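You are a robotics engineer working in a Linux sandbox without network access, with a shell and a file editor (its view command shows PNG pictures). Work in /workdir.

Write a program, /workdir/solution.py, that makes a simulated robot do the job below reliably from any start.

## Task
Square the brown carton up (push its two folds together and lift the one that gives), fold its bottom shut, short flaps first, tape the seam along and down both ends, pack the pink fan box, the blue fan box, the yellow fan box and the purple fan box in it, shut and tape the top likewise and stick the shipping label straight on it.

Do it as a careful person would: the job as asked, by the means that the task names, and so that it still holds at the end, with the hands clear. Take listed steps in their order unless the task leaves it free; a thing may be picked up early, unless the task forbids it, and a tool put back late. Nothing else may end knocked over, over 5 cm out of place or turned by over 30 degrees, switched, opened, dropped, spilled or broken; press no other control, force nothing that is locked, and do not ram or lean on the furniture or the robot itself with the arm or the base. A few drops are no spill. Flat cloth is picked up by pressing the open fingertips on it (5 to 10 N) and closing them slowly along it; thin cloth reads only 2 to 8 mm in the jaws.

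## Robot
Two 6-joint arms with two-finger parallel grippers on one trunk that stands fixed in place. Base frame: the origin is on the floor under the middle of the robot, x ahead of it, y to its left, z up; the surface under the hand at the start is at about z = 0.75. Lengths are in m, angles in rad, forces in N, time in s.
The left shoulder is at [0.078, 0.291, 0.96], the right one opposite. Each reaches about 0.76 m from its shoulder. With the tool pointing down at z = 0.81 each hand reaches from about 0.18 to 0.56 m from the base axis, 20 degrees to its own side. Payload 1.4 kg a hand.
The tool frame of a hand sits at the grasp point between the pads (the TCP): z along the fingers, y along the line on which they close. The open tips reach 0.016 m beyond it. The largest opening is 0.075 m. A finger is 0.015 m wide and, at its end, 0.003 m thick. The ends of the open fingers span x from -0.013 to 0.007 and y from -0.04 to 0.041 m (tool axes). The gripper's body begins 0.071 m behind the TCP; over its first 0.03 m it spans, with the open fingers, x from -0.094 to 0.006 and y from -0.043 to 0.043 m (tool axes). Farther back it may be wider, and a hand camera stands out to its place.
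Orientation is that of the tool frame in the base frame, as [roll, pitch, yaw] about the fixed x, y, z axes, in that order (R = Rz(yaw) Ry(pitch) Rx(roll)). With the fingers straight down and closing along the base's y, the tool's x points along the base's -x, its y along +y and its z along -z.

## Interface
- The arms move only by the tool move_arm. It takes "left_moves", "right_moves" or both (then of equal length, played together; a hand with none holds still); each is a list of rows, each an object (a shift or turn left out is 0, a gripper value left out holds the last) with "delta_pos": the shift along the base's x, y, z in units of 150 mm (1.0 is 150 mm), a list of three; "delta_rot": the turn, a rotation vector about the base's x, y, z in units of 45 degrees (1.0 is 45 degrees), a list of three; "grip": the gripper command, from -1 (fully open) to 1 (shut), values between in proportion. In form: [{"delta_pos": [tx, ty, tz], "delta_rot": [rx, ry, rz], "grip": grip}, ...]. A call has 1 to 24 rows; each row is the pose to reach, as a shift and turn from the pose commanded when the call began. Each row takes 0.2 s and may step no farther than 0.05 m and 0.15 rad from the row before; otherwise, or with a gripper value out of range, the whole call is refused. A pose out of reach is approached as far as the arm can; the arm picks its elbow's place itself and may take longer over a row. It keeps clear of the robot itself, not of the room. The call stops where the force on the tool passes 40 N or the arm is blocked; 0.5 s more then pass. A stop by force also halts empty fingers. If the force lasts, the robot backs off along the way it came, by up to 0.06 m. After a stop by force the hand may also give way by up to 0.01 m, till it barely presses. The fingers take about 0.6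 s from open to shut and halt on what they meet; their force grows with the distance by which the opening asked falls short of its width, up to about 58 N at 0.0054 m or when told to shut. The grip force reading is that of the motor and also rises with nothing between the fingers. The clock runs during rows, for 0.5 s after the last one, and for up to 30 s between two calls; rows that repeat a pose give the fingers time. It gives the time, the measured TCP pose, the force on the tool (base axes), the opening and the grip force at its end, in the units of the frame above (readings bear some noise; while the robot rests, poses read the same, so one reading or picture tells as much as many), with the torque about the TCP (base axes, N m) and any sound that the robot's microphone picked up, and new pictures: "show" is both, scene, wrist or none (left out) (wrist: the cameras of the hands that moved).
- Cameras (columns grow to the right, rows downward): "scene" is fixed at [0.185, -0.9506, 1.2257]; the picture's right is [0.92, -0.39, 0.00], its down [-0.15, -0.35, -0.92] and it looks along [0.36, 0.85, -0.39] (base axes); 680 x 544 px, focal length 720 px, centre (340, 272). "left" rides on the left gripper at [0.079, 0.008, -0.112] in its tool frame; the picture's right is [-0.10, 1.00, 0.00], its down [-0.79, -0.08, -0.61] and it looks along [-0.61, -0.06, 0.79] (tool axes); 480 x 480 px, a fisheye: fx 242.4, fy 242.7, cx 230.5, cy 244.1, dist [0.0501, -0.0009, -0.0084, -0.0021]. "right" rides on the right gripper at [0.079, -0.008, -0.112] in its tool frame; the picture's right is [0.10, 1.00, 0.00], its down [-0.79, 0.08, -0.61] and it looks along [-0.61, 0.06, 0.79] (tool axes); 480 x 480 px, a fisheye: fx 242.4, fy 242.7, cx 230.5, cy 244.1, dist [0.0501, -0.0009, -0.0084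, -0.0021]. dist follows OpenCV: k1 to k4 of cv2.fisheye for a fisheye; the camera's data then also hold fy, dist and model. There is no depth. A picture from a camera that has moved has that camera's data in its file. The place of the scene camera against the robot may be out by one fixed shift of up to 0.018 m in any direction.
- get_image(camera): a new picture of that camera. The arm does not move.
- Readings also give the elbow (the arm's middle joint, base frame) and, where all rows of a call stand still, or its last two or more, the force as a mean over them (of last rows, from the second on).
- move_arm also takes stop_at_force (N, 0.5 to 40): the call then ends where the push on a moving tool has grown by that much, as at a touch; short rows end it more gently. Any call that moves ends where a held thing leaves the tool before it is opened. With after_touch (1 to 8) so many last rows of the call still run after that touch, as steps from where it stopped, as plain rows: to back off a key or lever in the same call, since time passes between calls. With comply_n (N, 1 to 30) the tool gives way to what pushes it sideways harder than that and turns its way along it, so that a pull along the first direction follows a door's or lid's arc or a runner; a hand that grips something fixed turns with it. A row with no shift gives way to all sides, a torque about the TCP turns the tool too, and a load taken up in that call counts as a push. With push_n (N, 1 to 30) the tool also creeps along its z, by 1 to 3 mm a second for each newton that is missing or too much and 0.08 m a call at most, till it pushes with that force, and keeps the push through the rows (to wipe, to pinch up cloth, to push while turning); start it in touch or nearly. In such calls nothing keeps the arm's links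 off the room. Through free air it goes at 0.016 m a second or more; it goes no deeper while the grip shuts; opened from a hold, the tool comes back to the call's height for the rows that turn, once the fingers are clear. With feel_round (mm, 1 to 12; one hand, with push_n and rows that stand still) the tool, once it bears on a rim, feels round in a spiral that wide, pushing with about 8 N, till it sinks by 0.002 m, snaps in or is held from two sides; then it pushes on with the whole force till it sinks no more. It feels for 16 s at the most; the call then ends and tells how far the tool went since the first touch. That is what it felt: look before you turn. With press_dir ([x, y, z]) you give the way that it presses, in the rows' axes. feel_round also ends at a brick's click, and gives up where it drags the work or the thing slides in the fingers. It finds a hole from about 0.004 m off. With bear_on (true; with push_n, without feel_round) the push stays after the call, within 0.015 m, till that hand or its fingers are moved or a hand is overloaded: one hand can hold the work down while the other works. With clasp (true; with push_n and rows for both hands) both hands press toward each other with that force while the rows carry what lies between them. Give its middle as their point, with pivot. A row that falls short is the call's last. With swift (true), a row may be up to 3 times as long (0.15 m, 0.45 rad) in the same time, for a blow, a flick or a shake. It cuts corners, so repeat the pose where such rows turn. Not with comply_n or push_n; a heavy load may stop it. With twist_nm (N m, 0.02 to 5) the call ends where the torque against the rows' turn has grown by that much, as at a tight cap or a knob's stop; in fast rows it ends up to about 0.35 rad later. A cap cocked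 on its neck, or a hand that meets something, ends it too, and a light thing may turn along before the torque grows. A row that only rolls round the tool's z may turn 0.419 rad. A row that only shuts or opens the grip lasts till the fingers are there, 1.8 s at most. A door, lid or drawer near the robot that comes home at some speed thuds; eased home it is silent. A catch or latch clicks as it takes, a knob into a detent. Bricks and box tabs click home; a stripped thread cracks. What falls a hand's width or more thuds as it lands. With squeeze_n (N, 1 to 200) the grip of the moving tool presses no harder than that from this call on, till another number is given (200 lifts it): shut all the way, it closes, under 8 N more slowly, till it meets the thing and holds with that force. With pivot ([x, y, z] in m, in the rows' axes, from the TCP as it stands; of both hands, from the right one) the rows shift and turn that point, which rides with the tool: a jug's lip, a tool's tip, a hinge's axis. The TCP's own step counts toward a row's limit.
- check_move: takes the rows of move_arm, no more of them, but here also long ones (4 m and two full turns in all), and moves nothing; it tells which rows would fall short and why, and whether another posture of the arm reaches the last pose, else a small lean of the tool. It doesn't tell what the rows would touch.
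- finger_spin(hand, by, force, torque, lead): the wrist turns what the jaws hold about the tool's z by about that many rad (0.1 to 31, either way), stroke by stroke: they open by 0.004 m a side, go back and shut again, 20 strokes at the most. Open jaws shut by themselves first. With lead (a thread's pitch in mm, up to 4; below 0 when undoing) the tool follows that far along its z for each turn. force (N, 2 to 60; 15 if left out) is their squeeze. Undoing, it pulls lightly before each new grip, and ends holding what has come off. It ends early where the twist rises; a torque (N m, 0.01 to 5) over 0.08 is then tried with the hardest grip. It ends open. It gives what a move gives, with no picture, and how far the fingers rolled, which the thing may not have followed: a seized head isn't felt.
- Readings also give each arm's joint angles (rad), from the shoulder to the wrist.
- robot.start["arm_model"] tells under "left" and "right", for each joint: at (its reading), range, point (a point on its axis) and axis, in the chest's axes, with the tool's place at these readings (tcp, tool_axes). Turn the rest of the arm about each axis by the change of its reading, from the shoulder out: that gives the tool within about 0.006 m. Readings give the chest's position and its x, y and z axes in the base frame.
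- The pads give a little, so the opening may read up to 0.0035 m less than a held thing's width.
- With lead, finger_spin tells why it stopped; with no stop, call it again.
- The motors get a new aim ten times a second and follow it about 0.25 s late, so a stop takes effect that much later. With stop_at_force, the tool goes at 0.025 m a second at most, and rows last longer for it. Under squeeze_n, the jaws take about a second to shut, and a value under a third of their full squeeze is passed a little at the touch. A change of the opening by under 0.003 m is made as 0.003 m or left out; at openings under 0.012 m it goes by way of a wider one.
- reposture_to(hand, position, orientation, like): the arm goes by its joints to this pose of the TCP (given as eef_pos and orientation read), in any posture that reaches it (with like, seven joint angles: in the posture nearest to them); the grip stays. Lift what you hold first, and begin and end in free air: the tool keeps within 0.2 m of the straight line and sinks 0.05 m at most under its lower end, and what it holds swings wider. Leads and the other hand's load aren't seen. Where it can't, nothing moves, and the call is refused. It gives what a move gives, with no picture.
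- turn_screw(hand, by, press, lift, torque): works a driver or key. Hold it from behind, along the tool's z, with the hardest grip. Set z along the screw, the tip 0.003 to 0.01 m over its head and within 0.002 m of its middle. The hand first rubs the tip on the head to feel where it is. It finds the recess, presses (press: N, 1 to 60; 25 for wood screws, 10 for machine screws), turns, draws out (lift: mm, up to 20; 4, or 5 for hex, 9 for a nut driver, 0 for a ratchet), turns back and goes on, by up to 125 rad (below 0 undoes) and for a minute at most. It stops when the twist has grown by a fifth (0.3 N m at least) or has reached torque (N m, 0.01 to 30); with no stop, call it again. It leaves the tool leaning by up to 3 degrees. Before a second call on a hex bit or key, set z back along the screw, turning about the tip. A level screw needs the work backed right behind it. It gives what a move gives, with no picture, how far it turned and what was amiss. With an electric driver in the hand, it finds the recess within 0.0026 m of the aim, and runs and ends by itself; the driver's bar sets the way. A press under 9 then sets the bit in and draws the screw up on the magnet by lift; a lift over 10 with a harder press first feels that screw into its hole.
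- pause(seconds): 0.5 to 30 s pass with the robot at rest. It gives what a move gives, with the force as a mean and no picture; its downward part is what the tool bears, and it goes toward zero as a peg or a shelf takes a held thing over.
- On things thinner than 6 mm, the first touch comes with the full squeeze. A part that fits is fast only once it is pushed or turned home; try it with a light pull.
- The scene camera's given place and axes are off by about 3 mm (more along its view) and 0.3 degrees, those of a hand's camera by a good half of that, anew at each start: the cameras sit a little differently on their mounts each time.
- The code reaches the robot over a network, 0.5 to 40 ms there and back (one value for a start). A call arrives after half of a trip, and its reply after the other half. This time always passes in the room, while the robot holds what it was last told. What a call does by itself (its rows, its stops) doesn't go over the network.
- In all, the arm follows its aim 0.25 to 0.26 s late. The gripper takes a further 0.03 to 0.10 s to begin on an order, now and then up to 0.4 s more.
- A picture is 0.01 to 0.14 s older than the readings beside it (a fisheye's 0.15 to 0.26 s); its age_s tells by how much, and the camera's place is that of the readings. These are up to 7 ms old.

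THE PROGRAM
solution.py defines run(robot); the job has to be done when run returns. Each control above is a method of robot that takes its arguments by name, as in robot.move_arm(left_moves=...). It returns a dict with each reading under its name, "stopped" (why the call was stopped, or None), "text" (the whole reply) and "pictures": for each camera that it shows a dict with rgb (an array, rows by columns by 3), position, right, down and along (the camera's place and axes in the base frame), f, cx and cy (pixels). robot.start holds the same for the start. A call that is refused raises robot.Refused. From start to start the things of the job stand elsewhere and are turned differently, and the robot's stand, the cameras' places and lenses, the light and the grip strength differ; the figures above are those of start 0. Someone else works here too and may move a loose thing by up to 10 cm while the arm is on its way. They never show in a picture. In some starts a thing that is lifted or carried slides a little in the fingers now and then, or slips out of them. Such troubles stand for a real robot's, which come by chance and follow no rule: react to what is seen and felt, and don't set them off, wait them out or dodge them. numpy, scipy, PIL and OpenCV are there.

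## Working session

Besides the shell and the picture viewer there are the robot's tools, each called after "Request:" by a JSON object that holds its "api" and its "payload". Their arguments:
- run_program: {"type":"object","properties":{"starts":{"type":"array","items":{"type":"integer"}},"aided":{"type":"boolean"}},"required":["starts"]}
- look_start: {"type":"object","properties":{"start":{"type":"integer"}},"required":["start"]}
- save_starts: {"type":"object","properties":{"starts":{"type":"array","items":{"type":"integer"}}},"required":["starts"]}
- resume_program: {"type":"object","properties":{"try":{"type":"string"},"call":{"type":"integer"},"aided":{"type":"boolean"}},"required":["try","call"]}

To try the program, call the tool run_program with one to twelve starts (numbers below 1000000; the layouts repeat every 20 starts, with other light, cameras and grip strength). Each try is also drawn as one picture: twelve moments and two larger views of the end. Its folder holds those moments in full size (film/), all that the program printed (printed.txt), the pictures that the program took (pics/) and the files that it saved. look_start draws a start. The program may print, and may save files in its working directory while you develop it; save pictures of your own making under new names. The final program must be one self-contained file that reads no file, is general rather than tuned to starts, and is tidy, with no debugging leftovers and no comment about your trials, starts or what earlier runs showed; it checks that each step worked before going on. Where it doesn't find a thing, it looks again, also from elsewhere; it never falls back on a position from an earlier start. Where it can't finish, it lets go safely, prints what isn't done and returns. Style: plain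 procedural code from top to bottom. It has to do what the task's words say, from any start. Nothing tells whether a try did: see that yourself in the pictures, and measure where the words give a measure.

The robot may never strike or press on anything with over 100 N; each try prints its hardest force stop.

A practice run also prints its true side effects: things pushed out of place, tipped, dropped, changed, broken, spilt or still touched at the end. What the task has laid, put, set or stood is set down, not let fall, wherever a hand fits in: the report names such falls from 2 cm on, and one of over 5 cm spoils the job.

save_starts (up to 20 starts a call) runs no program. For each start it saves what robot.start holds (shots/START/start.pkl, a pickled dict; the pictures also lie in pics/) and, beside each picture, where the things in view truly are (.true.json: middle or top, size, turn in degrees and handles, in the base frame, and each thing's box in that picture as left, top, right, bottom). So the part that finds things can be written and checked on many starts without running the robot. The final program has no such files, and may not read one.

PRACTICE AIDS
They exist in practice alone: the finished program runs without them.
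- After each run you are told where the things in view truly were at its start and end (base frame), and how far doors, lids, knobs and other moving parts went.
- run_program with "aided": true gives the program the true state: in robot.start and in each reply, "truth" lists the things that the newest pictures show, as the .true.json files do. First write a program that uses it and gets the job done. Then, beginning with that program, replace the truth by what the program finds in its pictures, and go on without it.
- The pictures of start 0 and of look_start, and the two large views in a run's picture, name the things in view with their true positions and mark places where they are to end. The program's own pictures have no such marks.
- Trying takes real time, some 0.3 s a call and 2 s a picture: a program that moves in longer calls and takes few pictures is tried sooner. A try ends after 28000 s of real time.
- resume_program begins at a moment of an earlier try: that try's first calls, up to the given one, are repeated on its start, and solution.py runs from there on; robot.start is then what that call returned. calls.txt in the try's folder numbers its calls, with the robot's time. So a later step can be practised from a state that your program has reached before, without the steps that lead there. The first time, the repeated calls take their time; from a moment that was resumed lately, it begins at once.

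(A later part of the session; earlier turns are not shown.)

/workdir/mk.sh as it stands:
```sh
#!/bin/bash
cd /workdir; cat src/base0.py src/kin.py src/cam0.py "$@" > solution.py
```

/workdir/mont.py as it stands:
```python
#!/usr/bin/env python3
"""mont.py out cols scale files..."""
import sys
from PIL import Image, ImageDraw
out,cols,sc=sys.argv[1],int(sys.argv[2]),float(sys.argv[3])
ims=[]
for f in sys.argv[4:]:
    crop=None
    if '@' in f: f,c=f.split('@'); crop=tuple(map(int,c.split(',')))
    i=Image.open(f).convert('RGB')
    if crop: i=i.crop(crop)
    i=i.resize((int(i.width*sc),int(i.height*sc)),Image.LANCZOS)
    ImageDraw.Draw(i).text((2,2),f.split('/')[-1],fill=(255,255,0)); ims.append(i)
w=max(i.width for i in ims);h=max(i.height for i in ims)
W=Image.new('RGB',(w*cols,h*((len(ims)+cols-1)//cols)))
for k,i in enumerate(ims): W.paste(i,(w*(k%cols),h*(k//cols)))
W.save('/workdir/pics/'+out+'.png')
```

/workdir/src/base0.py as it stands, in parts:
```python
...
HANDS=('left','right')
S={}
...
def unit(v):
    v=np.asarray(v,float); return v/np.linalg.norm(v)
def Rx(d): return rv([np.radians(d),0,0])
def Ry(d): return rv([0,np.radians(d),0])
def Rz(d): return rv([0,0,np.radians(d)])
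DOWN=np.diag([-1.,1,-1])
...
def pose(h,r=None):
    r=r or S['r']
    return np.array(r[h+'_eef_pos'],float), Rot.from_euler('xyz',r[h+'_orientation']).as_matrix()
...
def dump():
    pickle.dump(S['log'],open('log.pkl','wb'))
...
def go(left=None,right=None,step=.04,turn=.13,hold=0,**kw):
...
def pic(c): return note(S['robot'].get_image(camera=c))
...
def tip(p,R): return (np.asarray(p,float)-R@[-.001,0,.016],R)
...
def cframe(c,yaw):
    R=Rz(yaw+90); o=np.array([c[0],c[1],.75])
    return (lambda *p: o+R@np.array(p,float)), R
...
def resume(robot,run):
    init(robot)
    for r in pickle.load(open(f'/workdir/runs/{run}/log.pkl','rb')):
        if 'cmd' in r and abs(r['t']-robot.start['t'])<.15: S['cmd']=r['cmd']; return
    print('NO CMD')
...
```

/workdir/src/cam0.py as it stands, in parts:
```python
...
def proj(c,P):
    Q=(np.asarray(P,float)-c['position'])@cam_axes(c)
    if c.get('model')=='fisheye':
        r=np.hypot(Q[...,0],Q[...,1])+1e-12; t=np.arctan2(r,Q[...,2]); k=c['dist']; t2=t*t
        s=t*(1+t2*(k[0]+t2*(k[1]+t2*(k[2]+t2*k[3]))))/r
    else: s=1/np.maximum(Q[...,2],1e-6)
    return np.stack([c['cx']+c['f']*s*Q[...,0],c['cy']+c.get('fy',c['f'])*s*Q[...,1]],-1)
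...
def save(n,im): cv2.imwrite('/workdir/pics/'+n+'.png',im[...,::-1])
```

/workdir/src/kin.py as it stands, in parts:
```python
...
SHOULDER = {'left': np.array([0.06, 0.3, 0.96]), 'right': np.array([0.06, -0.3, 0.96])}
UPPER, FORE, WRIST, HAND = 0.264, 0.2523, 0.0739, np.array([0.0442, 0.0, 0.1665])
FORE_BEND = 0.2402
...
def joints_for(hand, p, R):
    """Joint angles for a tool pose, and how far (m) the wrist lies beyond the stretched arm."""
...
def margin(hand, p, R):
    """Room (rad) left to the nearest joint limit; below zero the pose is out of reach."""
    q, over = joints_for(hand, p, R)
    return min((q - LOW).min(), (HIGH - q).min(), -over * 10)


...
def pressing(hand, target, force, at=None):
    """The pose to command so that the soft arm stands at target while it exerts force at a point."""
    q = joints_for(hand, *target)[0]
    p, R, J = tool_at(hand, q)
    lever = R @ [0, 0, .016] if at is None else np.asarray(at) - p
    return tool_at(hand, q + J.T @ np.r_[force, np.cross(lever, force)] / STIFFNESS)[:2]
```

View /workdir/runs/008_start7/film.png

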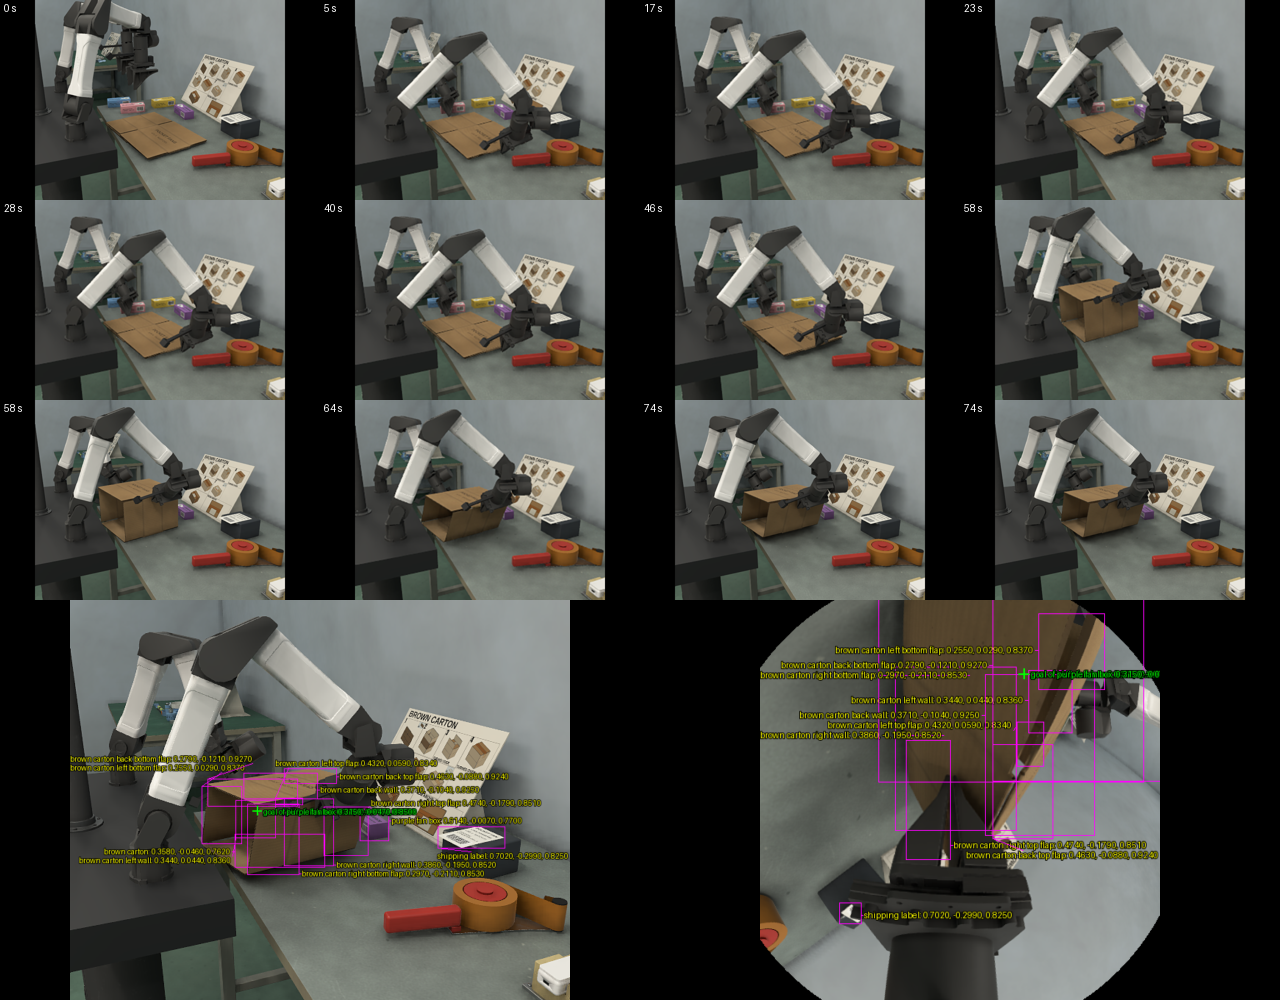

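```bash
cd /workdir; sed -n '/^def run/,$p' runs/008_start7/solution.py; cat runs/008_start7/printed.txt | tail -40; python3 -c "
import pickle
d=pickle.load(open('shots/0/start.pkl','rb'))
print(d.keys()); print(d['text'])"
```

```text
def run(robot):
    resume(robot,'007_start7')
    W,C=cframe([.361,-.046],-80)
    RL=C@Rx(-30)@Ry(-15)@DOWN
    def arc(a,r=.170): A=np.radians(a); return tip(W(0,-.12-r*np.cos(A),.003+r*np.sin(A)),C@Rx(30+a*.3)@Ry(-15)@DOWN)
    L=tip(W(0,.122,0),RL)
    for a,f in ((10,12),(20,4),(35,1),(60,0),(75,0),(90,0)):
        go(left=pressing('left',L,C@[0,-f,-2]),right=pressing('right',arc(a,.17-min(a,60)*.0004),C@[0,f,0]),step=.01); st(a,['right']); tt()
    pic('scene')
    for a in (85,80,70,60,90,100,90,80,70):
        go(right=arc(a,.146),step=.01,hold=3); print(a,ang('left wall'),S['r']['right_force'])
    tr(); dump()
10 t=50.0 r p [ 0.4069 -0.3357  0.7923] err [ 29.3 -53.2 -20.3] [-13.2  -8.6   0.7] F [0.7, -10.4, -0.2] w 0.0016 0.1
 C [0.357, -0.045, 0.752] -80.0 0 batofl=0.2 bawa=171.9 frbofl=0.1 lebofl=0.0 letofl=0.0 lewa=8.1 ribofl=-0.0 ritofl=-0.0 riwa=8.1
20 t=51.5 r p [ 0.4085 -0.3353  0.8137] err [ 12.8 -28.7 -12.4] [-7.6 -3.5  0.1] F [3.7, -7.1, -0.5] w 0.0021 0.1
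 C [0.358, -0.045, 0.757] -80.0 3 batofl=0.2 bawa=171.2 frbofl=0.1 lebofl=0.0 letofl=0.0 lewa=8.8 ribofl=-0.0 ritofl=-0.0 riwa=8.8
35 t=52.8 r p [ 0.4137 -0.3284  0.8463] err [ 15.  -31.7  -9.1] [-7.2 -4.6 -0.3] F [1.3, -6.6, 0.4] w 0.002 0.1
 C [0.359, -0.044, 0.767] -79.0 7 bawa=171.2 frbofl=0.1 frtofl=0.0 lebofl=0.0 letofl=0.0 lewa=8.8 ribofl=-0.0 ritofl=-0.0 riwa=8.8
60 t=54.5 r p [ 0.4133 -0.273   0.8966] err [ 21.9 -24.9   7. ] [-3.8 -6.  -2.2] F [2.0, -9.1, 7.5] w 0.0024 0.1
 C [0.363, -0.043, 0.752] -78.0 0 bawa=127.8 frbofl=0.5 frtofl=0.0 lebofl=0.0 letofl=0.0 lewa=52.3 ribofl=-0.0 ritofl=-0.1 riwa=52.2
75 t=55.9 r p [ 0.401 -0.216  0.925] err [15.5 -1.9 21.7] [ 3.3 -4.  -1.2] F [1.9, -4.2, 7.7] w 0.0029 2.0
 C [0.363, -0.045, 0.753] -78.0 1 bawa=103.4 frbofl=0.5 frtofl=0.0 lebofl=0.0 letofl=0.0 lewa=76.6 ribofl=-0.0 ritofl=-0.1 riwa=76.6
90 t=57.7 r p [ 0.3819 -0.1795  0.9122] err [ 2.9 -1.9  4.9] [ 1.  -0.9 -0.3] F [-1.9, -1.4, 0.8] w 0.002 0.0
 C [0.361, -0.046, 0.754] -79.0 1 bawa=88.0 frbofl=0.5 frtofl=0.0 lebofl=0.0 letofl=0.0 lewa=92.0 ribofl=-0.0 ritofl=-0.1 riwa=92.0
85 88.0 [-0.8, -1.1, 0.1]
80 82.8 [-0.8, -0.3, -0.1]
70 73.2 [-0.9, -0.4, 0.4]
60 63.0 [-1.4, 0.2, 0.1]
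90 85.2 [-0.3, -1.7, -0.6]
100 94.4 [0.7, -5.1, -0.3]
90 87.5 [0.0, -0.5, 0.1]
80 75.3 [0.3, -1.1, 0.6]
70 65.1 [-0.3, -0.8, -0.6]
 C [0.358, -0.046, 0.762] -80.0 4 babofl=0.1 batofl=0.2 bawa=114.9 lebofl=0.0 letofl=0.4 lewa=65.1 ribofl=-0.0 ritofl=-0.1 riwa=65.1
dict_keys(['stopped', 'text', 't', 'left_eef_pos', 'left_orientation', 'left_force', 'left_moment', 'left_gripper_width', 'left_gripper_force', 'left_joint angles', 'left_elbow', 'right_eef_pos', 'right_orientation', 'right_force', 'right_moment', 'right_gripper_width', 'right_gripper_force', 'right_joint angles', 'right_elbow', 'chest position', 'chest axes', 'pictures', 'arm_model'])
t: 0.0
left_eef_pos: [0.298, 0.1545, 0.9687]
left_orientation: [3.138, 0.005, 3.142]
left_force: [0.5, -0.1, 0.1]
left_moment: [-0.01, 0.0, -0.02]
left_gripper_width: 0.0749
left_gripper_force: 0.0
left_joint angles: [0.48, 0.169, 0.0, 1.686, 1.283, 1.576, 0.48]
left_elbow: [0.1172, 0.27, 1.2202]
right_eef_pos: [0.3027, -0.1428, 0.9686]
right_orientation: [3.134, 0.004, 3.14]
right_force: [0.1, 0.1, 0.1]
right_moment: [-0.01, 0.02, 0.0]
right_gripper_width: 0.0749
right_gripper_force: 0.1
right_joint angles: [0.499, 0.204, 0.0, 1.646, 1.286, 1.566, 0.501]
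right_elbow: [0.124, -0.2651, 1.2189]
chest position: [0.0001, 0.0001, 0.96]
chest axes: [[1.0, 0.0, 0.0], [0.0, 1.0, 0.0], [0.0, 0.0, 1.0]]
```

```bash
cd /workdir; ls shots/0/pics; ./mont.py g 3 0.8 shots/0/pics/000_left.png shots/0/pics/000_right.png shots/1/pics/000_scene.png@0,0,520,480 shots/6/pics/000_scene.png@100,0,620,480 shots/11/pics/000_scene.png@100,0,620,480 runs/008_start7/film/07_58s.png@100,0,620,480
```

```text
000_left.json
000_left.png
000_left.true.json
000_right.json
000_right.png
000_right.true.json
000_scene.json
000_scene.png
000_scene.true.json
```

View /workdir/pics/g.png

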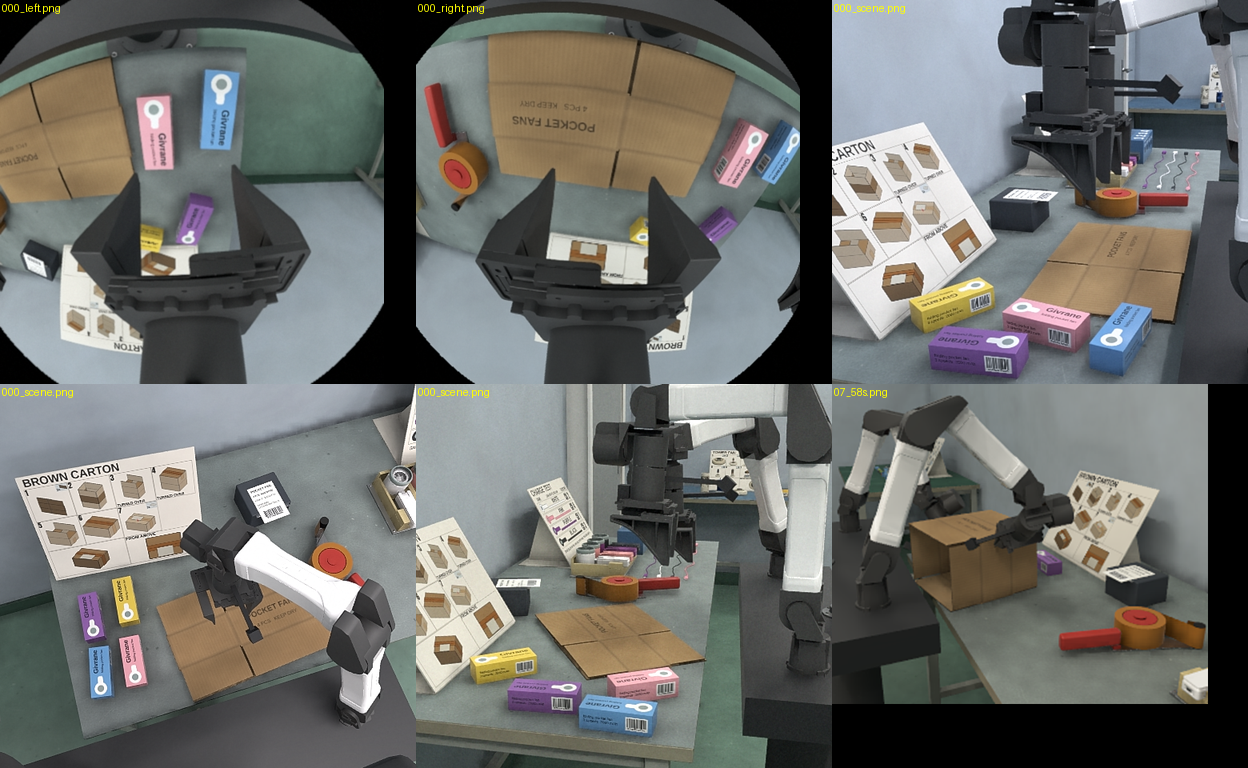

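```bash
cd /workdir; cat > src/shape.py <<'EOF'
def hand_balls(w=0.0):
    B=[]
    for z,x0,t in ((.014,-.011,.003),(0,-.013,.007),(-.015,-.018,.011),(-.03,-.026,.015),(-.045,-.042,.019),(-.062,-.083,.022)):
        for x in np.linspace(x0,.007-t/2,max(2,int((.007-x0)/.012)+1)):
            for s in (-1,1): B.append((x,s*(w/2+t/2),z,t/2))
    for x in (-.07,-.044,-.018):
        for y in (-.032,0,.032): B.append((x,y,-.082,.011))
    for z in (-.11,-.135,-.1665): B.append((-.044,0,z,.031))
    for x in (0,.02,.04,.06): B.append((x,0,-.112,.007))
    B.append((.088,0,-.122,.022))
    return np.array(B)
def arm_balls(h,p,R,w=0.0):
    q=joints_for(h,p,R)[0]; yaw,lift,elbow,pitch,swing,roll=q
    out,side,up=np.array([np.cos(yaw),np.sin(yaw),0]),np.array([-np.sin(yaw),np.cos(yaw),0]),np.array([0,0,1.])
    a2,a3=lift+elbow-FORE_BEND,lift+elbow+pitch
    p1=SHOULDER[h]+.02*out; p2=p1+UPPER*(np.sin(lift)*out+np.cos(lift)*up); p3=p2+FORE*(np.sin(a2)*out+np.cos(a2)*up)
    ahead=np.sin(a3)*out+np.cos(a3)*up; wr=p3+WRIST*ahead; x0=np.cross(side,ahead)
    f=np.sin(lift+elbow)*out+np.cos(lift+elbow)*up
    H=hand_balls(w); B=[np.c_[H[:,:3]@R.T+p,H[:,3]]]
    L=[(*(wr-x0*.05),.033),(*(wr-ahead*.04-x0*.02),.03),(*p3,.037)]
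    L+=[(*(p3-f*s),.032) for s in np.linspace(.04,.245,7)]
    L+=[(*(p1+(p2-p1)*s),.038) for s in np.linspace(0,1,8)]
    L+=[(*(SHOULDER[h]-[0,0,.05]),.045)]
    return np.vstack(B+[np.array(L)])
def box_gap(B,c,R,half):
    d=np.abs((B[:,:3]-c)@R)-half
    return (np.linalg.norm(np.maximum(d,0),axis=1)+np.minimum(d.max(1),0)-B[:,3])
def ball_gap(A,B): return (np.linalg.norm(A[:,None,:3]-B[None,:,:3],axis=2)-A[:,None,3]-B[None,:,3]).min()
def plat_gap(B): return box_gap(B[:-9],np.array([0,0,.835]),np.eye(3),np.array([.165,.43,.035])).min()
def self_gap(B): return ball_gap(B[:-16],B[-9:][[0,1,2,3,4,5,8]])
EOF
cat > t2.py <<'EOF'
for f in ('base0','kin','cam0','shape'): exec(open(f'/workdir/src/{f}.py').read())
ims=[]
for s in (1,6):
    d=pickle.load(open(f'shots/{s}/start.pkl','rb')); c=d['pictures']['scene']; im=np.ascontiguousarray(c['rgb'].copy())
    im=np.clip((im/255.)**.6*255,0,255).astype(np.uint8)
    for h,col in (('left',(255,0,0)),('right',(0,255,0))):
        if s==1 and h=='right': continue
        B=arm_balls(h,*pose(h,d),.075); uv=proj(c,B[:,:3]); z=(B[:,:3]-c['position'])@np.array(c['along'])
        for (u,v),zz,r in zip(uv,z,B[:,3]):
            if zz>.05: cv2.circle(im,(int(u),int(v)),int(r/zz*c['f']),col,1)
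    ims.append(im)
save('g',np.hstack(ims))
EOF
python3 t2.py
```

```text
(no output)
```

View /workdir/pics/g.png

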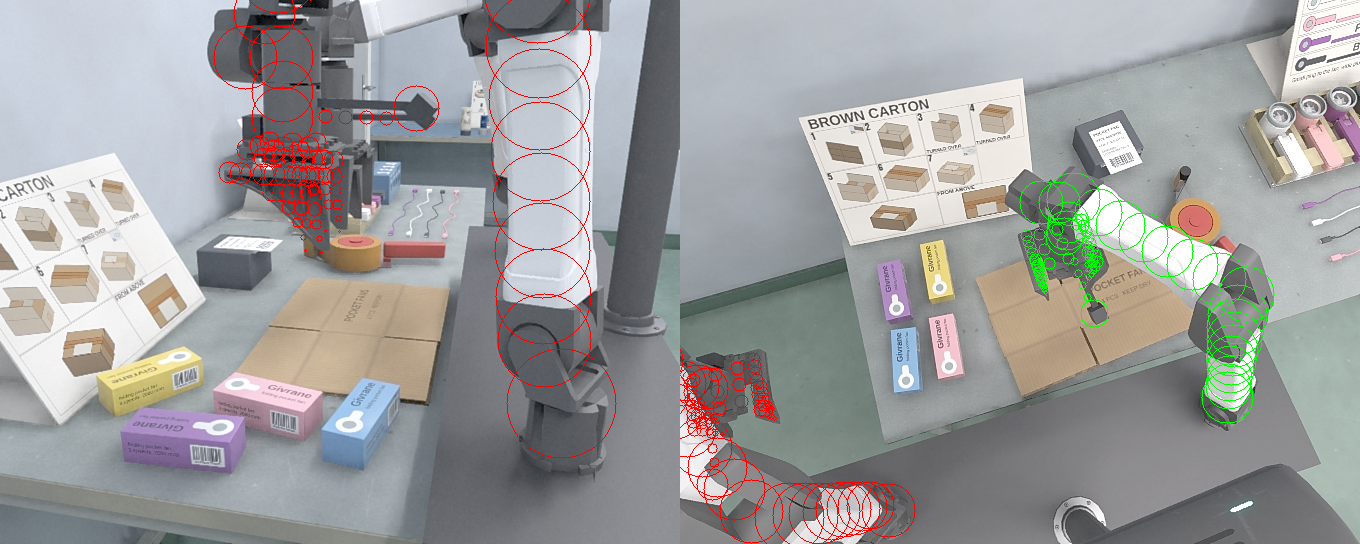

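```bash
cd /workdir; cat > t3.py <<'EOF'
for f in ('base0','kin','cam0','shape'): exec(open(f'/workdir/src/{f}.py').read())
import json,glob
LAY={0:(.32,-.07,1),1:(.33,-.04,0),3:(.30,-.03,9),9:(.34,-.09,22),11:(.41,.03,33),13:(.34,-.15,-12),5:(.38,-.14,8),15:(.47,.06,0),18:(.505,0,0)}
def rng(h,c,yaw,z,lean,spin,w,off=(0,0)):
    s=1 if h=='left' else -1; C=Rz(yaw); ok=[]
    for psi in range(0,170,5):
        R=C@Ry(psi-90)@Rx(-s*lean)@Rz(s*spin)@DOWN
        t=np.array([c[0],c[1],z])+C@([0,s*.12,0]+Ry(psi-90)@[off[0],0,off[1]])
        p,R=tip(t,R); B=arm_balls(h,p,R,w)
        if margin(h,p,R)>.08 and plat_gap(B)>.01 and self_gap(B)>.01: ok.append(psi)
    return '%3d-%3d'%(ok[0],ok[-1]) if ok else '   -   '
for name,a in (('palm',(26,0,0,(-.02,-.05))),('tip35',(35,0,0)),('open cam in 50',(50,90,.075)),('open cam out 52',(52,-90,.075))):
    print(name)
    for k,(x,y,yaw) in LAY.items():
        print('  ',k,*[h[0]+' '+rng(h,(x,y),yaw,.835,*a)+' > '+rng(h,(x,-.05),0,.89,*a) for h in HANDS])
EOF
python3 t3.py
```

```text
palm
   0 l  25-145 >  15-135 r  75-140 >  60-130
   1 l  25-140 >  15-135 r  30-140 >  30-130
   3 l  90-155 >  15-140 r  30-135 >  65-135
   9 l  90-165 >  15-135 r  15-115 >  25-130
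   11 l  20-165 >  10-120 r   5- 90 >  15-115
   13 l  15-120 >  15-135 r  85-140 >  25-130
   5 l  15-145 >  15-125 r  20-120 >  15-120
   15 l  15-110 >   5-110 r  10-110 >  10-105
   18 l  10-105 >   5-100 r  10-105 >   5-100
tip35
   0 l  65-140 >  45-130 r  65-130 >  45-120
   1 l  60-135 >  40-130 r  60-130 >  40-120
   3 l  70-155 >  45-135 r  60-125 >  45-125
   9 l  70-165 >  20-125 r  10-105 >  30-120
   11 l  65-160 >  10-115 r   5- 80 >  10-110
   13 l  15-115 >  20-125 r  70-130 >  30-120
   5 l  15-140 >  10-120 r  15-105 >  20-115
   15 l  15-105 >   5-100 r  15-105 >  10-100
   18 l  10- 95 >   5- 90 r  10- 95 >   5- 90
open cam in 50
   0 l  40-155 >  30-145 r  25-135 >  25-130
   1 l  40-150 >  25-145 r  30-140 >  20-130
   3 l 140-165 >  45-150 r  25-135 >  35-135
   9 l    -    >  25-140 r  10-100 >  20-125
   11 l    -    >  20-130 r   0- 75 >  15-115
   13 l  25-135 >  25-140 r  30-140 >  20-125
   5 l    -    >  20-135 r  10-105 >  15-120
   15 l  15-115 >  10-120 r  15-125 >  10-110
   18 l  10-115 >   5-115 r  10-115 >   5-100
open cam out 52
   0 l  40-150 >  40-140 r  50-130 >  45-125
   1 l  45-145 >  35-140 r  50-135 >  45-120
   3 l  65-160 >  45-145 r  45-125 >  50-125
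   9 l  45-165 >  35-135 r    -    >  40-120
   11 l  55-165 >  20-125 r   5- 10 >  20-110
   13 l  25-130 >  35-135 r  50-130 >  40-120
   5 l  30-160 >  25-130 r    -    >  30-115
   15 l  20-110 >  15-115 r  25-120 >  15-105
   18 l  20-110 >  10-105 r  20-110 >  10-100
```

```bash
cd /workdir; cat >> src/base0.py <<'EOF'
def TT(r=None): return {t['name'].replace('brown carton ',''):t for t in (r or S['r']).get('truth',[])}
def cpose(r=None):
    """carton centre and axes (x toward top flaps, y left, z toward back wall) from truth"""
    T=TT(r); ax=None
    for n in ('left wall','right wall','back wall'):
        if n in T: ax=-np.array(T[n]['axis'])
    if ax is None or 'left wall' not in T or 'right wall' not in T: return None
    l,rr=np.array(T['left wall']['centre']),np.array(T['right wall']['centre']); y=unit(l-rr); x=unit(ax-y*(ax@y))
    return (l+rr)/2,np.column_stack([x,y,np.cross(x,y)])
def cp(tag=''):
    c=cpose(); T=TT()
    print(tag,'t=%.0f'%S['r']['t'],*( (c[0].round(3),Rot.from_matrix(c[1]).as_euler('yxz',degrees=True).round(0)) if c else ('unseen',)),' '.join('%s=%.0f'%(''.join(w[0] for w in n.split()[:2]),t['now']) for n,t in sorted(T.items()) if 'now' in t and abs(t['now'])>1.5),S['r']['left_force'],S['r']['right_force'],S['r'].get('sound',''))
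EOF
cat > exp/e5.py <<'EOF'
def run(robot):
    resume(robot,'008_start7')
    W,C=cframe([.361,-.046],-80)
    pic('scene'); pic('left'); pic('right')
    def arc(a,r,lean,psi=75): A=np.radians(a); return tip(W(0,-.12-r*np.cos(A),.003+r*np.sin(A)),C@Ry(psi-90)@Rx(lean)@DOWN)
    go(right=arc(85,.088,45,60),step=.01); cp()
    go(right=arc(65,.088,55,60),step=.01); cp()
    def L(c,C,psi,gap=0): return tip(c+C@([0,.122+gap,0]+Ry(psi-90)@[-.02,0,-.045]),C@Ry(psi-90)@Rx(-26)@DOWN)
    def Rr(c,C,psi): return tip(c+C@[0,-.122,0],C@Ry(psi-90)@Rx(38)@DOWN)
    c=W(0,0,.085)
    go(left=[(S['cmd']['left'][0]+C@[0,.012,0],None),L(c,C,35,.012),L(c,C,35)],step=.02); cp()
    def clasp(c,C,psi,f): return dict(left=pressing('left',L(c,C,psi),C@[0,-f,.5],c+C@[0,.122,0]),right=pressing('right',Rr(c,C,60+(psi-35)*.55),C@[0,f,.5]))
    go(**clasp(c,C,35,2),step=.01); cp()
    go(**clasp(c,C,35,8),step=.01); cp(); pic('scene');pic('left'); pic('right')
    c2=np.array([.37,-.07,.93]); C2=np.eye(3)
    go(**clasp(c+[0,0,.06],C,35,8),step=.015); cp()
    for psi in (45,65,85,105,125):
        go(**clasp(c2,C2,psi,8),step=.015,turn=.08); cp(psi)
    pic('scene');pic('left'); pic('right')
    go(**clasp(c2-[0,0,.05],C2,125,8),step=.01); cp()
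    go(**clasp(c2-[0,0,.05],C2,125,0),step=.01); cp()
    go(left=(S['cmd']['left'][0]+[0,.05,0],None),right=(S['cmd']['right'][0]+[0,-.05,0],None),step=.01); cp()
    pic('scene'); dump()
EOF
./mk.sh exp/e5.py
```

```text
(no output)
```

Request:
{"api": "resume_program", "payload": {"try": "008_start7", "call": 36, "aided": true}}

```text
start 7: the program ran to its end; ended at 79 s after 24 calls; force stops 0; side effects: none; picture: runs/014_start7/film.png
truly, at the start (base frame, m): brown carton middle [0.376, -0.057, 0.752], turned -81.0 degrees; pink fan box middle [0.393, 0.149, 0.77], turned 171.0 degrees; brown carton inside top [0.332, -0.064, 0.838], turned -81.0 degrees; blue fan box middle [0.352, 0.269, 0.77], turned 172.0 degrees; yellow fan box middle [0.578, 0.168, 0.77], turned -1.0 degrees; purple fan box middle [0.614, -0.007, 0.77], turned -91.0 degrees; shipping label middle [0.702, -0.299, 0.825], turned -86.0 degrees; brown carton front bottom flap middle [0.283, -0.071, 0.752], turned to 0.0 degrees (shut 90.0, open 0.0); brown carton left bottom flap middle [0.281, -0.036, 0.759], turned to 0.0 degrees (shut 90.0, open 0.0); brown carton left wall middle [0.37, -0.022, 0.759], turned to 2.0 degrees (shut 90.0, open 0.0); brown carton back bottom flap middle [0.309, -0.239, 0.762], turned to 0.0 degrees (shut 90.0, open 0.0); brown carton back wall middle [0.402, -0.225, 0.762], turned to 178.0 degrees (shut 90.0, open 0.0); brown carton left top flap middle [0.459, -0.009, 0.759], turned to 0.0 degrees (shut 90.0, open 0.0); brown carton front top flap middle [0.468, -0.043, 0.752], turned to 0.0 degrees (shut 90.0, open 0.0); brown carton right bottom flap middle [0.318, -0.273, 0.755], turned to -0.0 degrees (shut 90.0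, open 0.0); brown carton right wall middle [0.407, -0.26, 0.755], turned to 2.0 degrees (shut 90.0, open 0.0)
truly, at the end (base frame, m): brown carton middle [0.284, -0.052, 0.886], turned -76.0 degrees; pink fan box middle [0.393, 0.15, 0.77], turned 172.0 degrees; blue fan box middle [0.352, 0.269, 0.77], turned 172.0 degrees; yellow fan box middle [0.578, 0.168, 0.77], turned -1.0 degrees; purple fan box middle [0.614, -0.007, 0.77], turned -91.0 degrees; shipping label middle [0.702, -0.299, 0.825], turned -86.0 degrees; brown carton right wall middle [0.396, -0.194, 0.886], turned to 60.2 degrees (shut 90.0, open 0.0); brown carton left wall middle [0.34, 0.043, 0.886], turned to 60.1 degrees (shut 90.0, open 0.0); brown carton left top flap middle [0.34, 0.043, 0.797], turned to 0.2 degrees (shut 90.0, open 0.0); brown carton right bottom flap middle [0.396, -0.194, 0.976], turned to -0.0 degrees (shut 90.0, open 0.0); brown carton right top flap middle [0.396, -0.194, 0.797], turned to -0.1 degrees (shut 90.0, open 0.0); brown carton left bottom flap middle [0.34, 0.043, 0.976], turned to 0.0 degrees (shut 90.0, open 0.0); brown carton front top flap middle [0.285, -0.052, 0.793], turned to 0.6 degrees (shut 90.0, open 0.0); brown carton back bottom flap middle [0.451, -0.099, 0.98], turned to 0.1 degrees (shut 90.0, open 0.0); brown carton back top flap middle [0.451, -0.099, 0.793], turned to 0.4 degrees (shut 90.0, open 0.0); brown carton front bottom flap middle [0.285, -0.052, 0.98], turned to 0.5 degrees (shut 90.0, open 0.0)
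truly, parts that move: brown carton front bottom flap turns from 90 (shut) to 0 (open) degrees: 0 at the start, 0 to 0.5 on the way, 0.5 at the end; brown carton left bottom flap turns from 90 (shut) to 0 (open) degrees: 0 at the start, 0 to 0 on the way, 0 at the end; brown carton left wall turns from 90 (shut) to 0 (open) degrees: 2 at the start, 2 to 92.1 on the way, 60.1 at the end; brown carton back bottom flap turns from 90 (shut) to 0 (open) degrees: 0 at the start, 0 to 0.1 on the way, 0.1 at the end; brown carton back wall turns from 90 (shut) to 0 (open) degrees: 178 at the start, 87.9 to 178 on the way, 98.5 at the end; brown carton left top flap turns from 90 (shut) to 0 (open) degrees: 0 at the start, 0 to 0.2 on the way, 0.2 at the end; brown carton front top flap turns from 90 (shut) to 0 (open) degrees: 0 at the start, 0 to 0.6 on the way, 0.6 at the end; brown carton right bottom flap turns from 90 (shut) to 0 (open) degrees: -0 at the start, -0 to -0 on the way, -0 at the end
 t=60 [ 0.363 -0.053  0.839] [ 0.  1. 11.] bw=95 lw=85 rw=85 [-0.6, 2.3, 5.1] [2.5, -2.5, 0.2] 
 t=61 [ 0.366 -0.079  0.832] [-0.  1. 11.] bw=113 lw=67 rw=67 [-0.6, 1.3, 5.6] [-1.0, -0.7, -0.7] 
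 t=63 [ 0.364 -0.07   0.826] [ 0.  0. 11.] bw=121 lw=59 rw=59 [-0.2, 1.1, 0.6] [-1.2, -0.8, 1.0] 
 t=64 [ 0.364 -0.05   0.835] [-0.  0. 11.] bw=106 lw=74 rw=74 [-2.2, 5.6, 4.1] [0.4, -4.8, 1.6] 
 t=66 [ 0.362 -0.042  0.839] [0. 0. 9.] bw=90 lw=90 rw=90 [-2.1, 9.2, 2.5] [0.8, -8.2, 1.6] 
 t=67 [ 0.353 -0.041  0.889] [ 2. -2.  9.] bw=94 lw=86 rw=86 [-1.8, 7.1, -3.4] [0.7, -7.2, -0.1] 
45 t=69 [ 0.362 -0.064  0.923] [13. -4.  1.] bw=96 lw=84 rw=84 [-2.8, 7.8, -2.5] [-2.8, -6.9, 0.5] 
65 t=70 [ 0.362 -0.066  0.926] [33. -4.  2.] bw=98 lw=82 rw=82 [-1.7, 8.4, -2.8] [-1.5, -7.3, 0.7] 
85 t=72 [ 0.362 -0.066  0.928] [53. -5.  4.] bw=98 lw=82 rw=82 [-2.2, 7.8, -2.6] [-0.1, -7.5, 0.9] 
105 t=73 [ 0.362 -0.068  0.929] [73. -4.  5.] bw=98 lw=82 rw=82 [-5.6, 10.2, -1.6] [-1.3, -7.2, -0.6] 
125 t=75 [ 0.364 -0.068  0.929] [93. -3.  6.] bw=98 lw=82 rw=82 [-1.6, 7.4, -1.4] [-1.2, -7.4, -0.3] 
 t=77 [ 0.364 -0.069  0.889] [90. -1.  7.] lw=82 rw=82 [-0.1, 8.4, 3.3] [1.2, -7.6, 0.8] 
 t=78 [ 0.366 -0.073  0.886] [90.  0.  9.] lw=73 rw=73 [-1.7, 1.7, -0.9] [0.8, -2.5, 0.7] 
 t=79 [ 0.368 -0.076  0.886] [90.  0. 13.] lw=60 rw=60 [0.7, 0.6, -0.7] [-1.6, -0.1, 0.4]
```

View /workdir/runs/014_start7/film.png

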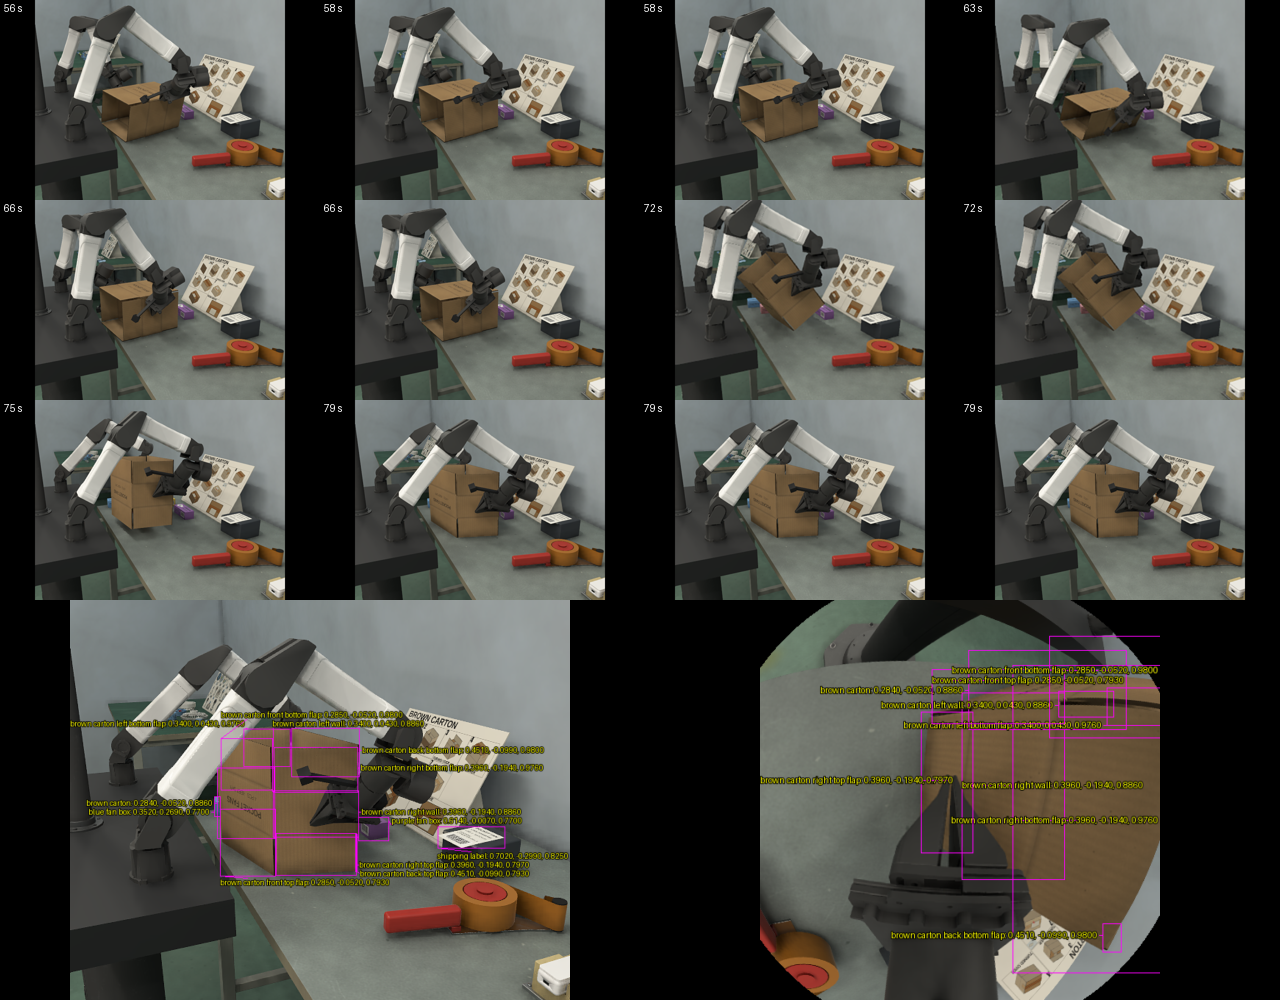

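```bash
cd /workdir; tail -8 runs/014_start7/calls.txt
```

```text
53 74.9 s move_arm
54 74.9 s get_image
55 74.9 s get_image
56 74.9 s get_image
57 76.7 s move_arm
58 77.8 s move_arm
59 79.3 s move_arm
60 79.3 s get_image
```

```bash
cd /workdir; cat > exp/e6.py <<'EOF'
def run(robot):
    resume(robot,'014_start7')
    pic('scene')
    c=np.array([.368,-.076,0]); yaw=13
    def P(c,yaw,sh,z):
        C=Rz(yaw); return {h:(c+C@[0,s*.12,z],C@Rz(sh)@Ry(-25)@DOWN) for h,s in (('left',1),('right',-1))}
    T=P(c,yaw,-30,1.06)
    go(left=[(c+[-.03,.22,1.0],Ry(-15)@Rx(-20)@DOWN),T['left']],right=[(c+[.03,-.22,1.0],Ry(-15)@Rx(20)@DOWN),T['right']],grip={'left':-.3,'right':-.3},show='both')
    go(**P(c,yaw,-30,1.0),step=.02); go(**P(c,yaw,-30,1.0),grip={'left':1,'right':1}); cp('pinch')
    c=np.array([.39,-.10,0]); yaw=5
    for sh in (0,15,30,15,0):
        go(**P(c,yaw,sh,1.003),step=.02,turn=.08); cp(sh); print(S['r']['left_moment'],S['r']['right_moment'])
    go(**P(c,yaw,0,1.0),grip={'left':-.5,'right':-.5},hold=3); go(**P(c,yaw,0,1.06),show='both'); cp('free')
    cc,CC=cpose(); yaw=np.degrees(np.arctan2(-CC[0,1],CC[1,1])); C=Rz(yaw); c=np.array([cc[0],cc[1],0])
    def F(a,r=.06,dz=0,out=0):
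        A=np.radians(a); return {h:tip(c+C@[0,s*(.122+out-r*np.sin(A)),.932+r*np.cos(A)+dz],C@Ry(-20)@Rx(-s*max(0,20-a*.3))@DOWN) for h,s in (('left',1),('right',-1))}
    go(**F(0,dz=.05,out=.02),grip={'left':.95,'right':.95}); go(**F(0,out=.02),step=.02)
    for a in (15,30,45,60,75,90,60,40,90,110,130,110,90,60):
        go(**F(a),step=.015); cp(a)
    go(**F(60,dz=.08),show='both'); cp()
    dump()
EOF
./mk.sh exp/e6.py
```

```text
(no output)
```

Request:
{"api": "resume_program", "payload": {"try": "014_start7", "call": 59, "aided": true}}

```text
start 7: the program ran to its end; ended at 112 s after 28 calls; force stops 0; side effects: none; picture: runs/015_start7/film.png
truly, at the start (base frame, m): brown carton middle [0.376, -0.057, 0.752], turned -81.0 degrees; pink fan box middle [0.393, 0.149, 0.77], turned 171.0 degrees; brown carton inside top [0.332, -0.064, 0.838], turned -81.0 degrees; blue fan box middle [0.352, 0.269, 0.77], turned 172.0 degrees; yellow fan box middle [0.578, 0.168, 0.77], turned -1.0 degrees; purple fan box middle [0.614, -0.007, 0.77], turned -91.0 degrees; shipping label middle [0.702, -0.299, 0.825], turned -86.0 degrees; brown carton front bottom flap middle [0.283, -0.071, 0.752], turned to 0.0 degrees (shut 90.0, open 0.0); brown carton left bottom flap middle [0.281, -0.036, 0.759], turned to 0.0 degrees (shut 90.0, open 0.0); brown carton left wall middle [0.37, -0.022, 0.759], turned to 2.0 degrees (shut 90.0, open 0.0); brown carton back bottom flap middle [0.309, -0.239, 0.762], turned to 0.0 degrees (shut 90.0, open 0.0); brown carton back wall middle [0.402, -0.225, 0.762], turned to 178.0 degrees (shut 90.0, open 0.0); brown carton left top flap middle [0.459, -0.009, 0.759], turned to 0.0 degrees (shut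 90.0, open 0.0); brown carton front top flap middle [0.468, -0.043, 0.752], turned to 0.0 degrees (shut 90.0, open 0.0); brown carton right bottom flap middle [0.318, -0.273, 0.755], turned to -0.0 degrees (shut 90.0, open 0.0); brown carton right wall middle [0.407, -0.26, 0.755], turned to 2.0 degrees (shut 90.0, open 0.0)
truly, at the end (base frame, m): brown carton middle [0.308, -0.135, 0.886], turned -78.0 degrees; pink fan box middle [0.393, 0.15, 0.77], turned 172.0 degrees; brown carton inside top [0.393, -0.117, 0.931], turned -78.0 degrees; blue fan box middle [0.352, 0.269, 0.77], turned 172.0 degrees; yellow fan box middle [0.578, 0.168, 0.77], turned -1.0 degrees; purple fan box middle [0.614, -0.007, 0.77], turned -91.0 degrees; shipping label middle [0.702, -0.299, 0.825], turned -86.0 degrees; brown carton left bottom flap middle [0.375, -0.04, 0.953], turned to 62.8 degrees (shut 90.0, open 0.0); brown carton right bottom flap middle [0.413, -0.199, 0.945], turned to 73.6 degrees (shut 90.0, open 0.0); brown carton front bottom flap middle [0.308, -0.136, 0.98], turned to -0.9 degrees (shut 90.0, open 0.0); brown carton back bottom flap middle [0.481, -0.106, 0.98], turned to -1.4 degrees (shut 90.0, open 0.0); brown carton left wall middle [0.369, -0.002, 0.886], turned to 87.3 degrees (shut 90.0, open 0.0); brown carton right wall middle [0.42, -0.24, 0.886], turned to 87.3 degrees (shut 90.0, open 0.0); brown carton back wall middle [0.48, -0.107, 0.886], turned to 92.7 degrees (shut 90.0, open 0.0); brown carton left top flap middle [0.369, -0.002, 0.797], turned to 0.2 degrees (shut 90.0, open 0.0); brown carton front top flap middle [0.31, -0.135, 0.793], turned to 1.7 degrees (shut 90.0, open 0.0)
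truly, parts that move: brown carton front bottom flap turns from 90 (shut) to 0 (open) degrees: 0 at the start, -8.2 to 0.5 on the way, -0.9 at the end; brown carton left bottom flap turns from 90 (shut) to 0 (open) degrees: 0 at the start, 0 to 121.9 on the way, 62.8 at the end; brown carton left wall turns from 90 (shut) to 0 (open) degrees: 2 at the start, 2 to 114.3 on the way, 87.3 at the end; brown carton back bottom flap turns from 90 (shut) to 0 (open) degrees: 0 at the start, -13.5 to 0.1 on the way, -1.4 at the end; brown carton back wall turns from 90 (shut) to 0 (open) degrees: 178 at the start, 65.7 to 178 on the way, 92.7 at the end; brown carton left top flap turns from 90 (shut) to 0 (open) degrees: 0 at the start, 0 to 0.2 on the way, 0.2 at the end; brown carton front top flap turns from 90 (shut) to 0 (open) degrees: 0 at the start, 0 to 1.7 on the way, 1.7 at the end; brown carton right bottom flap turns from 90 (shut) to 0 (open) degrees: -0 at the start, -0 to 111.7 on the way, 73.6 at the end
0.7907,  0.6074,  0.9246,  1.5312,  0.4297, -1.3844]), np.float64(-0.029923943066232084))
30 t=89 [ 0.387 -0.102  0.888] [91. -0.  9.] bw=66 lw=114 rw=114 [-3.2, 4.3, -0.3] [-0.7, -1.0, -1.7] 
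[0.02, -0.01, -0.19] [-0.08, -0.02, -0.06]
15 t=91 [ 0.389 -0.102  0.888] [90. -0.  8.] bw=80 lw=100 rw=100 [1.3, -3.4, 2.2] [1.6, 0.1, 0.0] 
[0.02, 0.17, 0.02] [-0.01, -0.09, -0.07]
0 t=92 [ 0.39  -0.104  0.888] [90. -0.  8.] bw=94 lb=2 lw=86 rw=86 [1.4, -1.7, 0.9] [2.3, -0.1, 0.2] 
[0.05, -0.04, 0.01] [-0.1, 0.0, -0.05]
free t=94 [ 0.389 -0.104  0.886] [90.  0. 11.] bw=104 lw=76 rw=76 [-2.7, 2.4, -2.4] [-1.7, -0.7, -2.3] 
15 t=98 [ 0.389 -0.106  0.886] [90.  0. 12.] bw=105 lb=8 lw=75 rb=8 rw=75 [-2.0, 4.7, -1.0] [2.5, -2.9, 1.7] 
30 t=99 [ 0.39  -0.106  0.886] [90.  0. 12.] bw=105 lb=12 lw=75 rb=14 rw=75 [-1.6, 5.9, 3.1] [1.0, -5.0, 4.5] 
45 t=100 [ 0.391 -0.106  0.886] [90.  0. 11.] bb=-4 bw=105 fb=-2 lb=17 lw=75 rb=21 rw=75 [-2.5, 7.8, 3.4] [1.6, -5.9, 6.4] 
60 t=100 [ 0.392 -0.106  0.886] [90.  0. 12.] bb=-6 bw=105 fb=-4 lb=23 lw=75 rb=30 rw=75 [-3.2, 8.9, 4.8] [0.3, -4.3, 10.3] 
75 t=101 [ 0.394 -0.106  0.886] [90.  0. 12.] bb=-10 bw=105 fb=-6 lb=27 lw=75 rb=39 rw=75 [-3.0, 8.6, 7.3] [0.9, -4.6, 12.2] 
90 t=102 [ 0.402 -0.104  0.886] [90.  0. 11.] bb=-14 bw=105 fb=-8 lb=35 lw=75 rb=47 rw=75 [0.4, 5.8, 12.4] [-1.2, -5.3, 14.8] 
60 t=104 [ 0.391 -0.11   0.886] [90.  0. 11.] bb=-9 bw=101 fb=-5 lb=35 lw=79 rb=46 rw=79 [-1.2, 5.7, 2.3] [0.0, -2.3, 1.8] 
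40 t=104 [ 0.388 -0.116  0.886] [90.  0. 12.] bb=-4 bw=98 lb=25 lw=82 rb=43 rw=82 [0.9, 0.5, 2.0] [-2.3, -2.2, -0.8] 
90 t=106 [ 0.399 -0.116  0.886] [90.  0. 12.] bb=-9 bw=96 fb=-4 lb=48 lw=84 rb=63 rw=84 [-2.4, 6.1, 8.6] [-1.0, -4.6, 10.3] 
110 t=107 [ 0.4   -0.12   0.886] [90.  0. 11.] bw=92 lb=93 lw=88 rb=98 rw=88 [3.2, -0.3, 7.3] [-1.9, -2.0, 4.2] 
130 t=108 [ 0.398 -0.12   0.886] [90.  0. 12.] bw=92 lb=122 lw=88 rb=112 rw=88 [0.9, 0.0, 7.3] [0.4, 1.0, 7.1] 
110 t=109 [ 0.397 -0.12   0.886] [90.  0. 11.] bw=92 lb=110 lw=88 rb=104 rw=88 [-2.6, 2.5, 3.0] [-1.3, -1.0, 1.7] 
90 t=110 [ 0.395 -0.121  0.886] [90.  0. 12.] bw=92 lb=89 lw=88 rb=91 rw=88 [-0.3, 2.3, 1.2] [-0.9, -0.5, 1.5] 
60 t=111 [ 0.394 -0.121  0.886] [90.  0. 12.] bw=93 lb=64 lw=87 rb=74 rw=87 [2.6, -4.4, 1.4] [0.0, 0.1, 0.6] 
REACH left 1 2 (array([-0.8482,  0.8755,  0.2402,  1.8135,  0.2813, -1.006 ]), np.float64(0.01507637369734155))
 t=112 [ 0.394 -0.121  0.886] [90.  0. 12.] bw=93 ft=2 lb=63 lw=87 rb=74 rw=87 [0.8, 0.4, 1.0] [-2.5, -0.9, -2.2]
```

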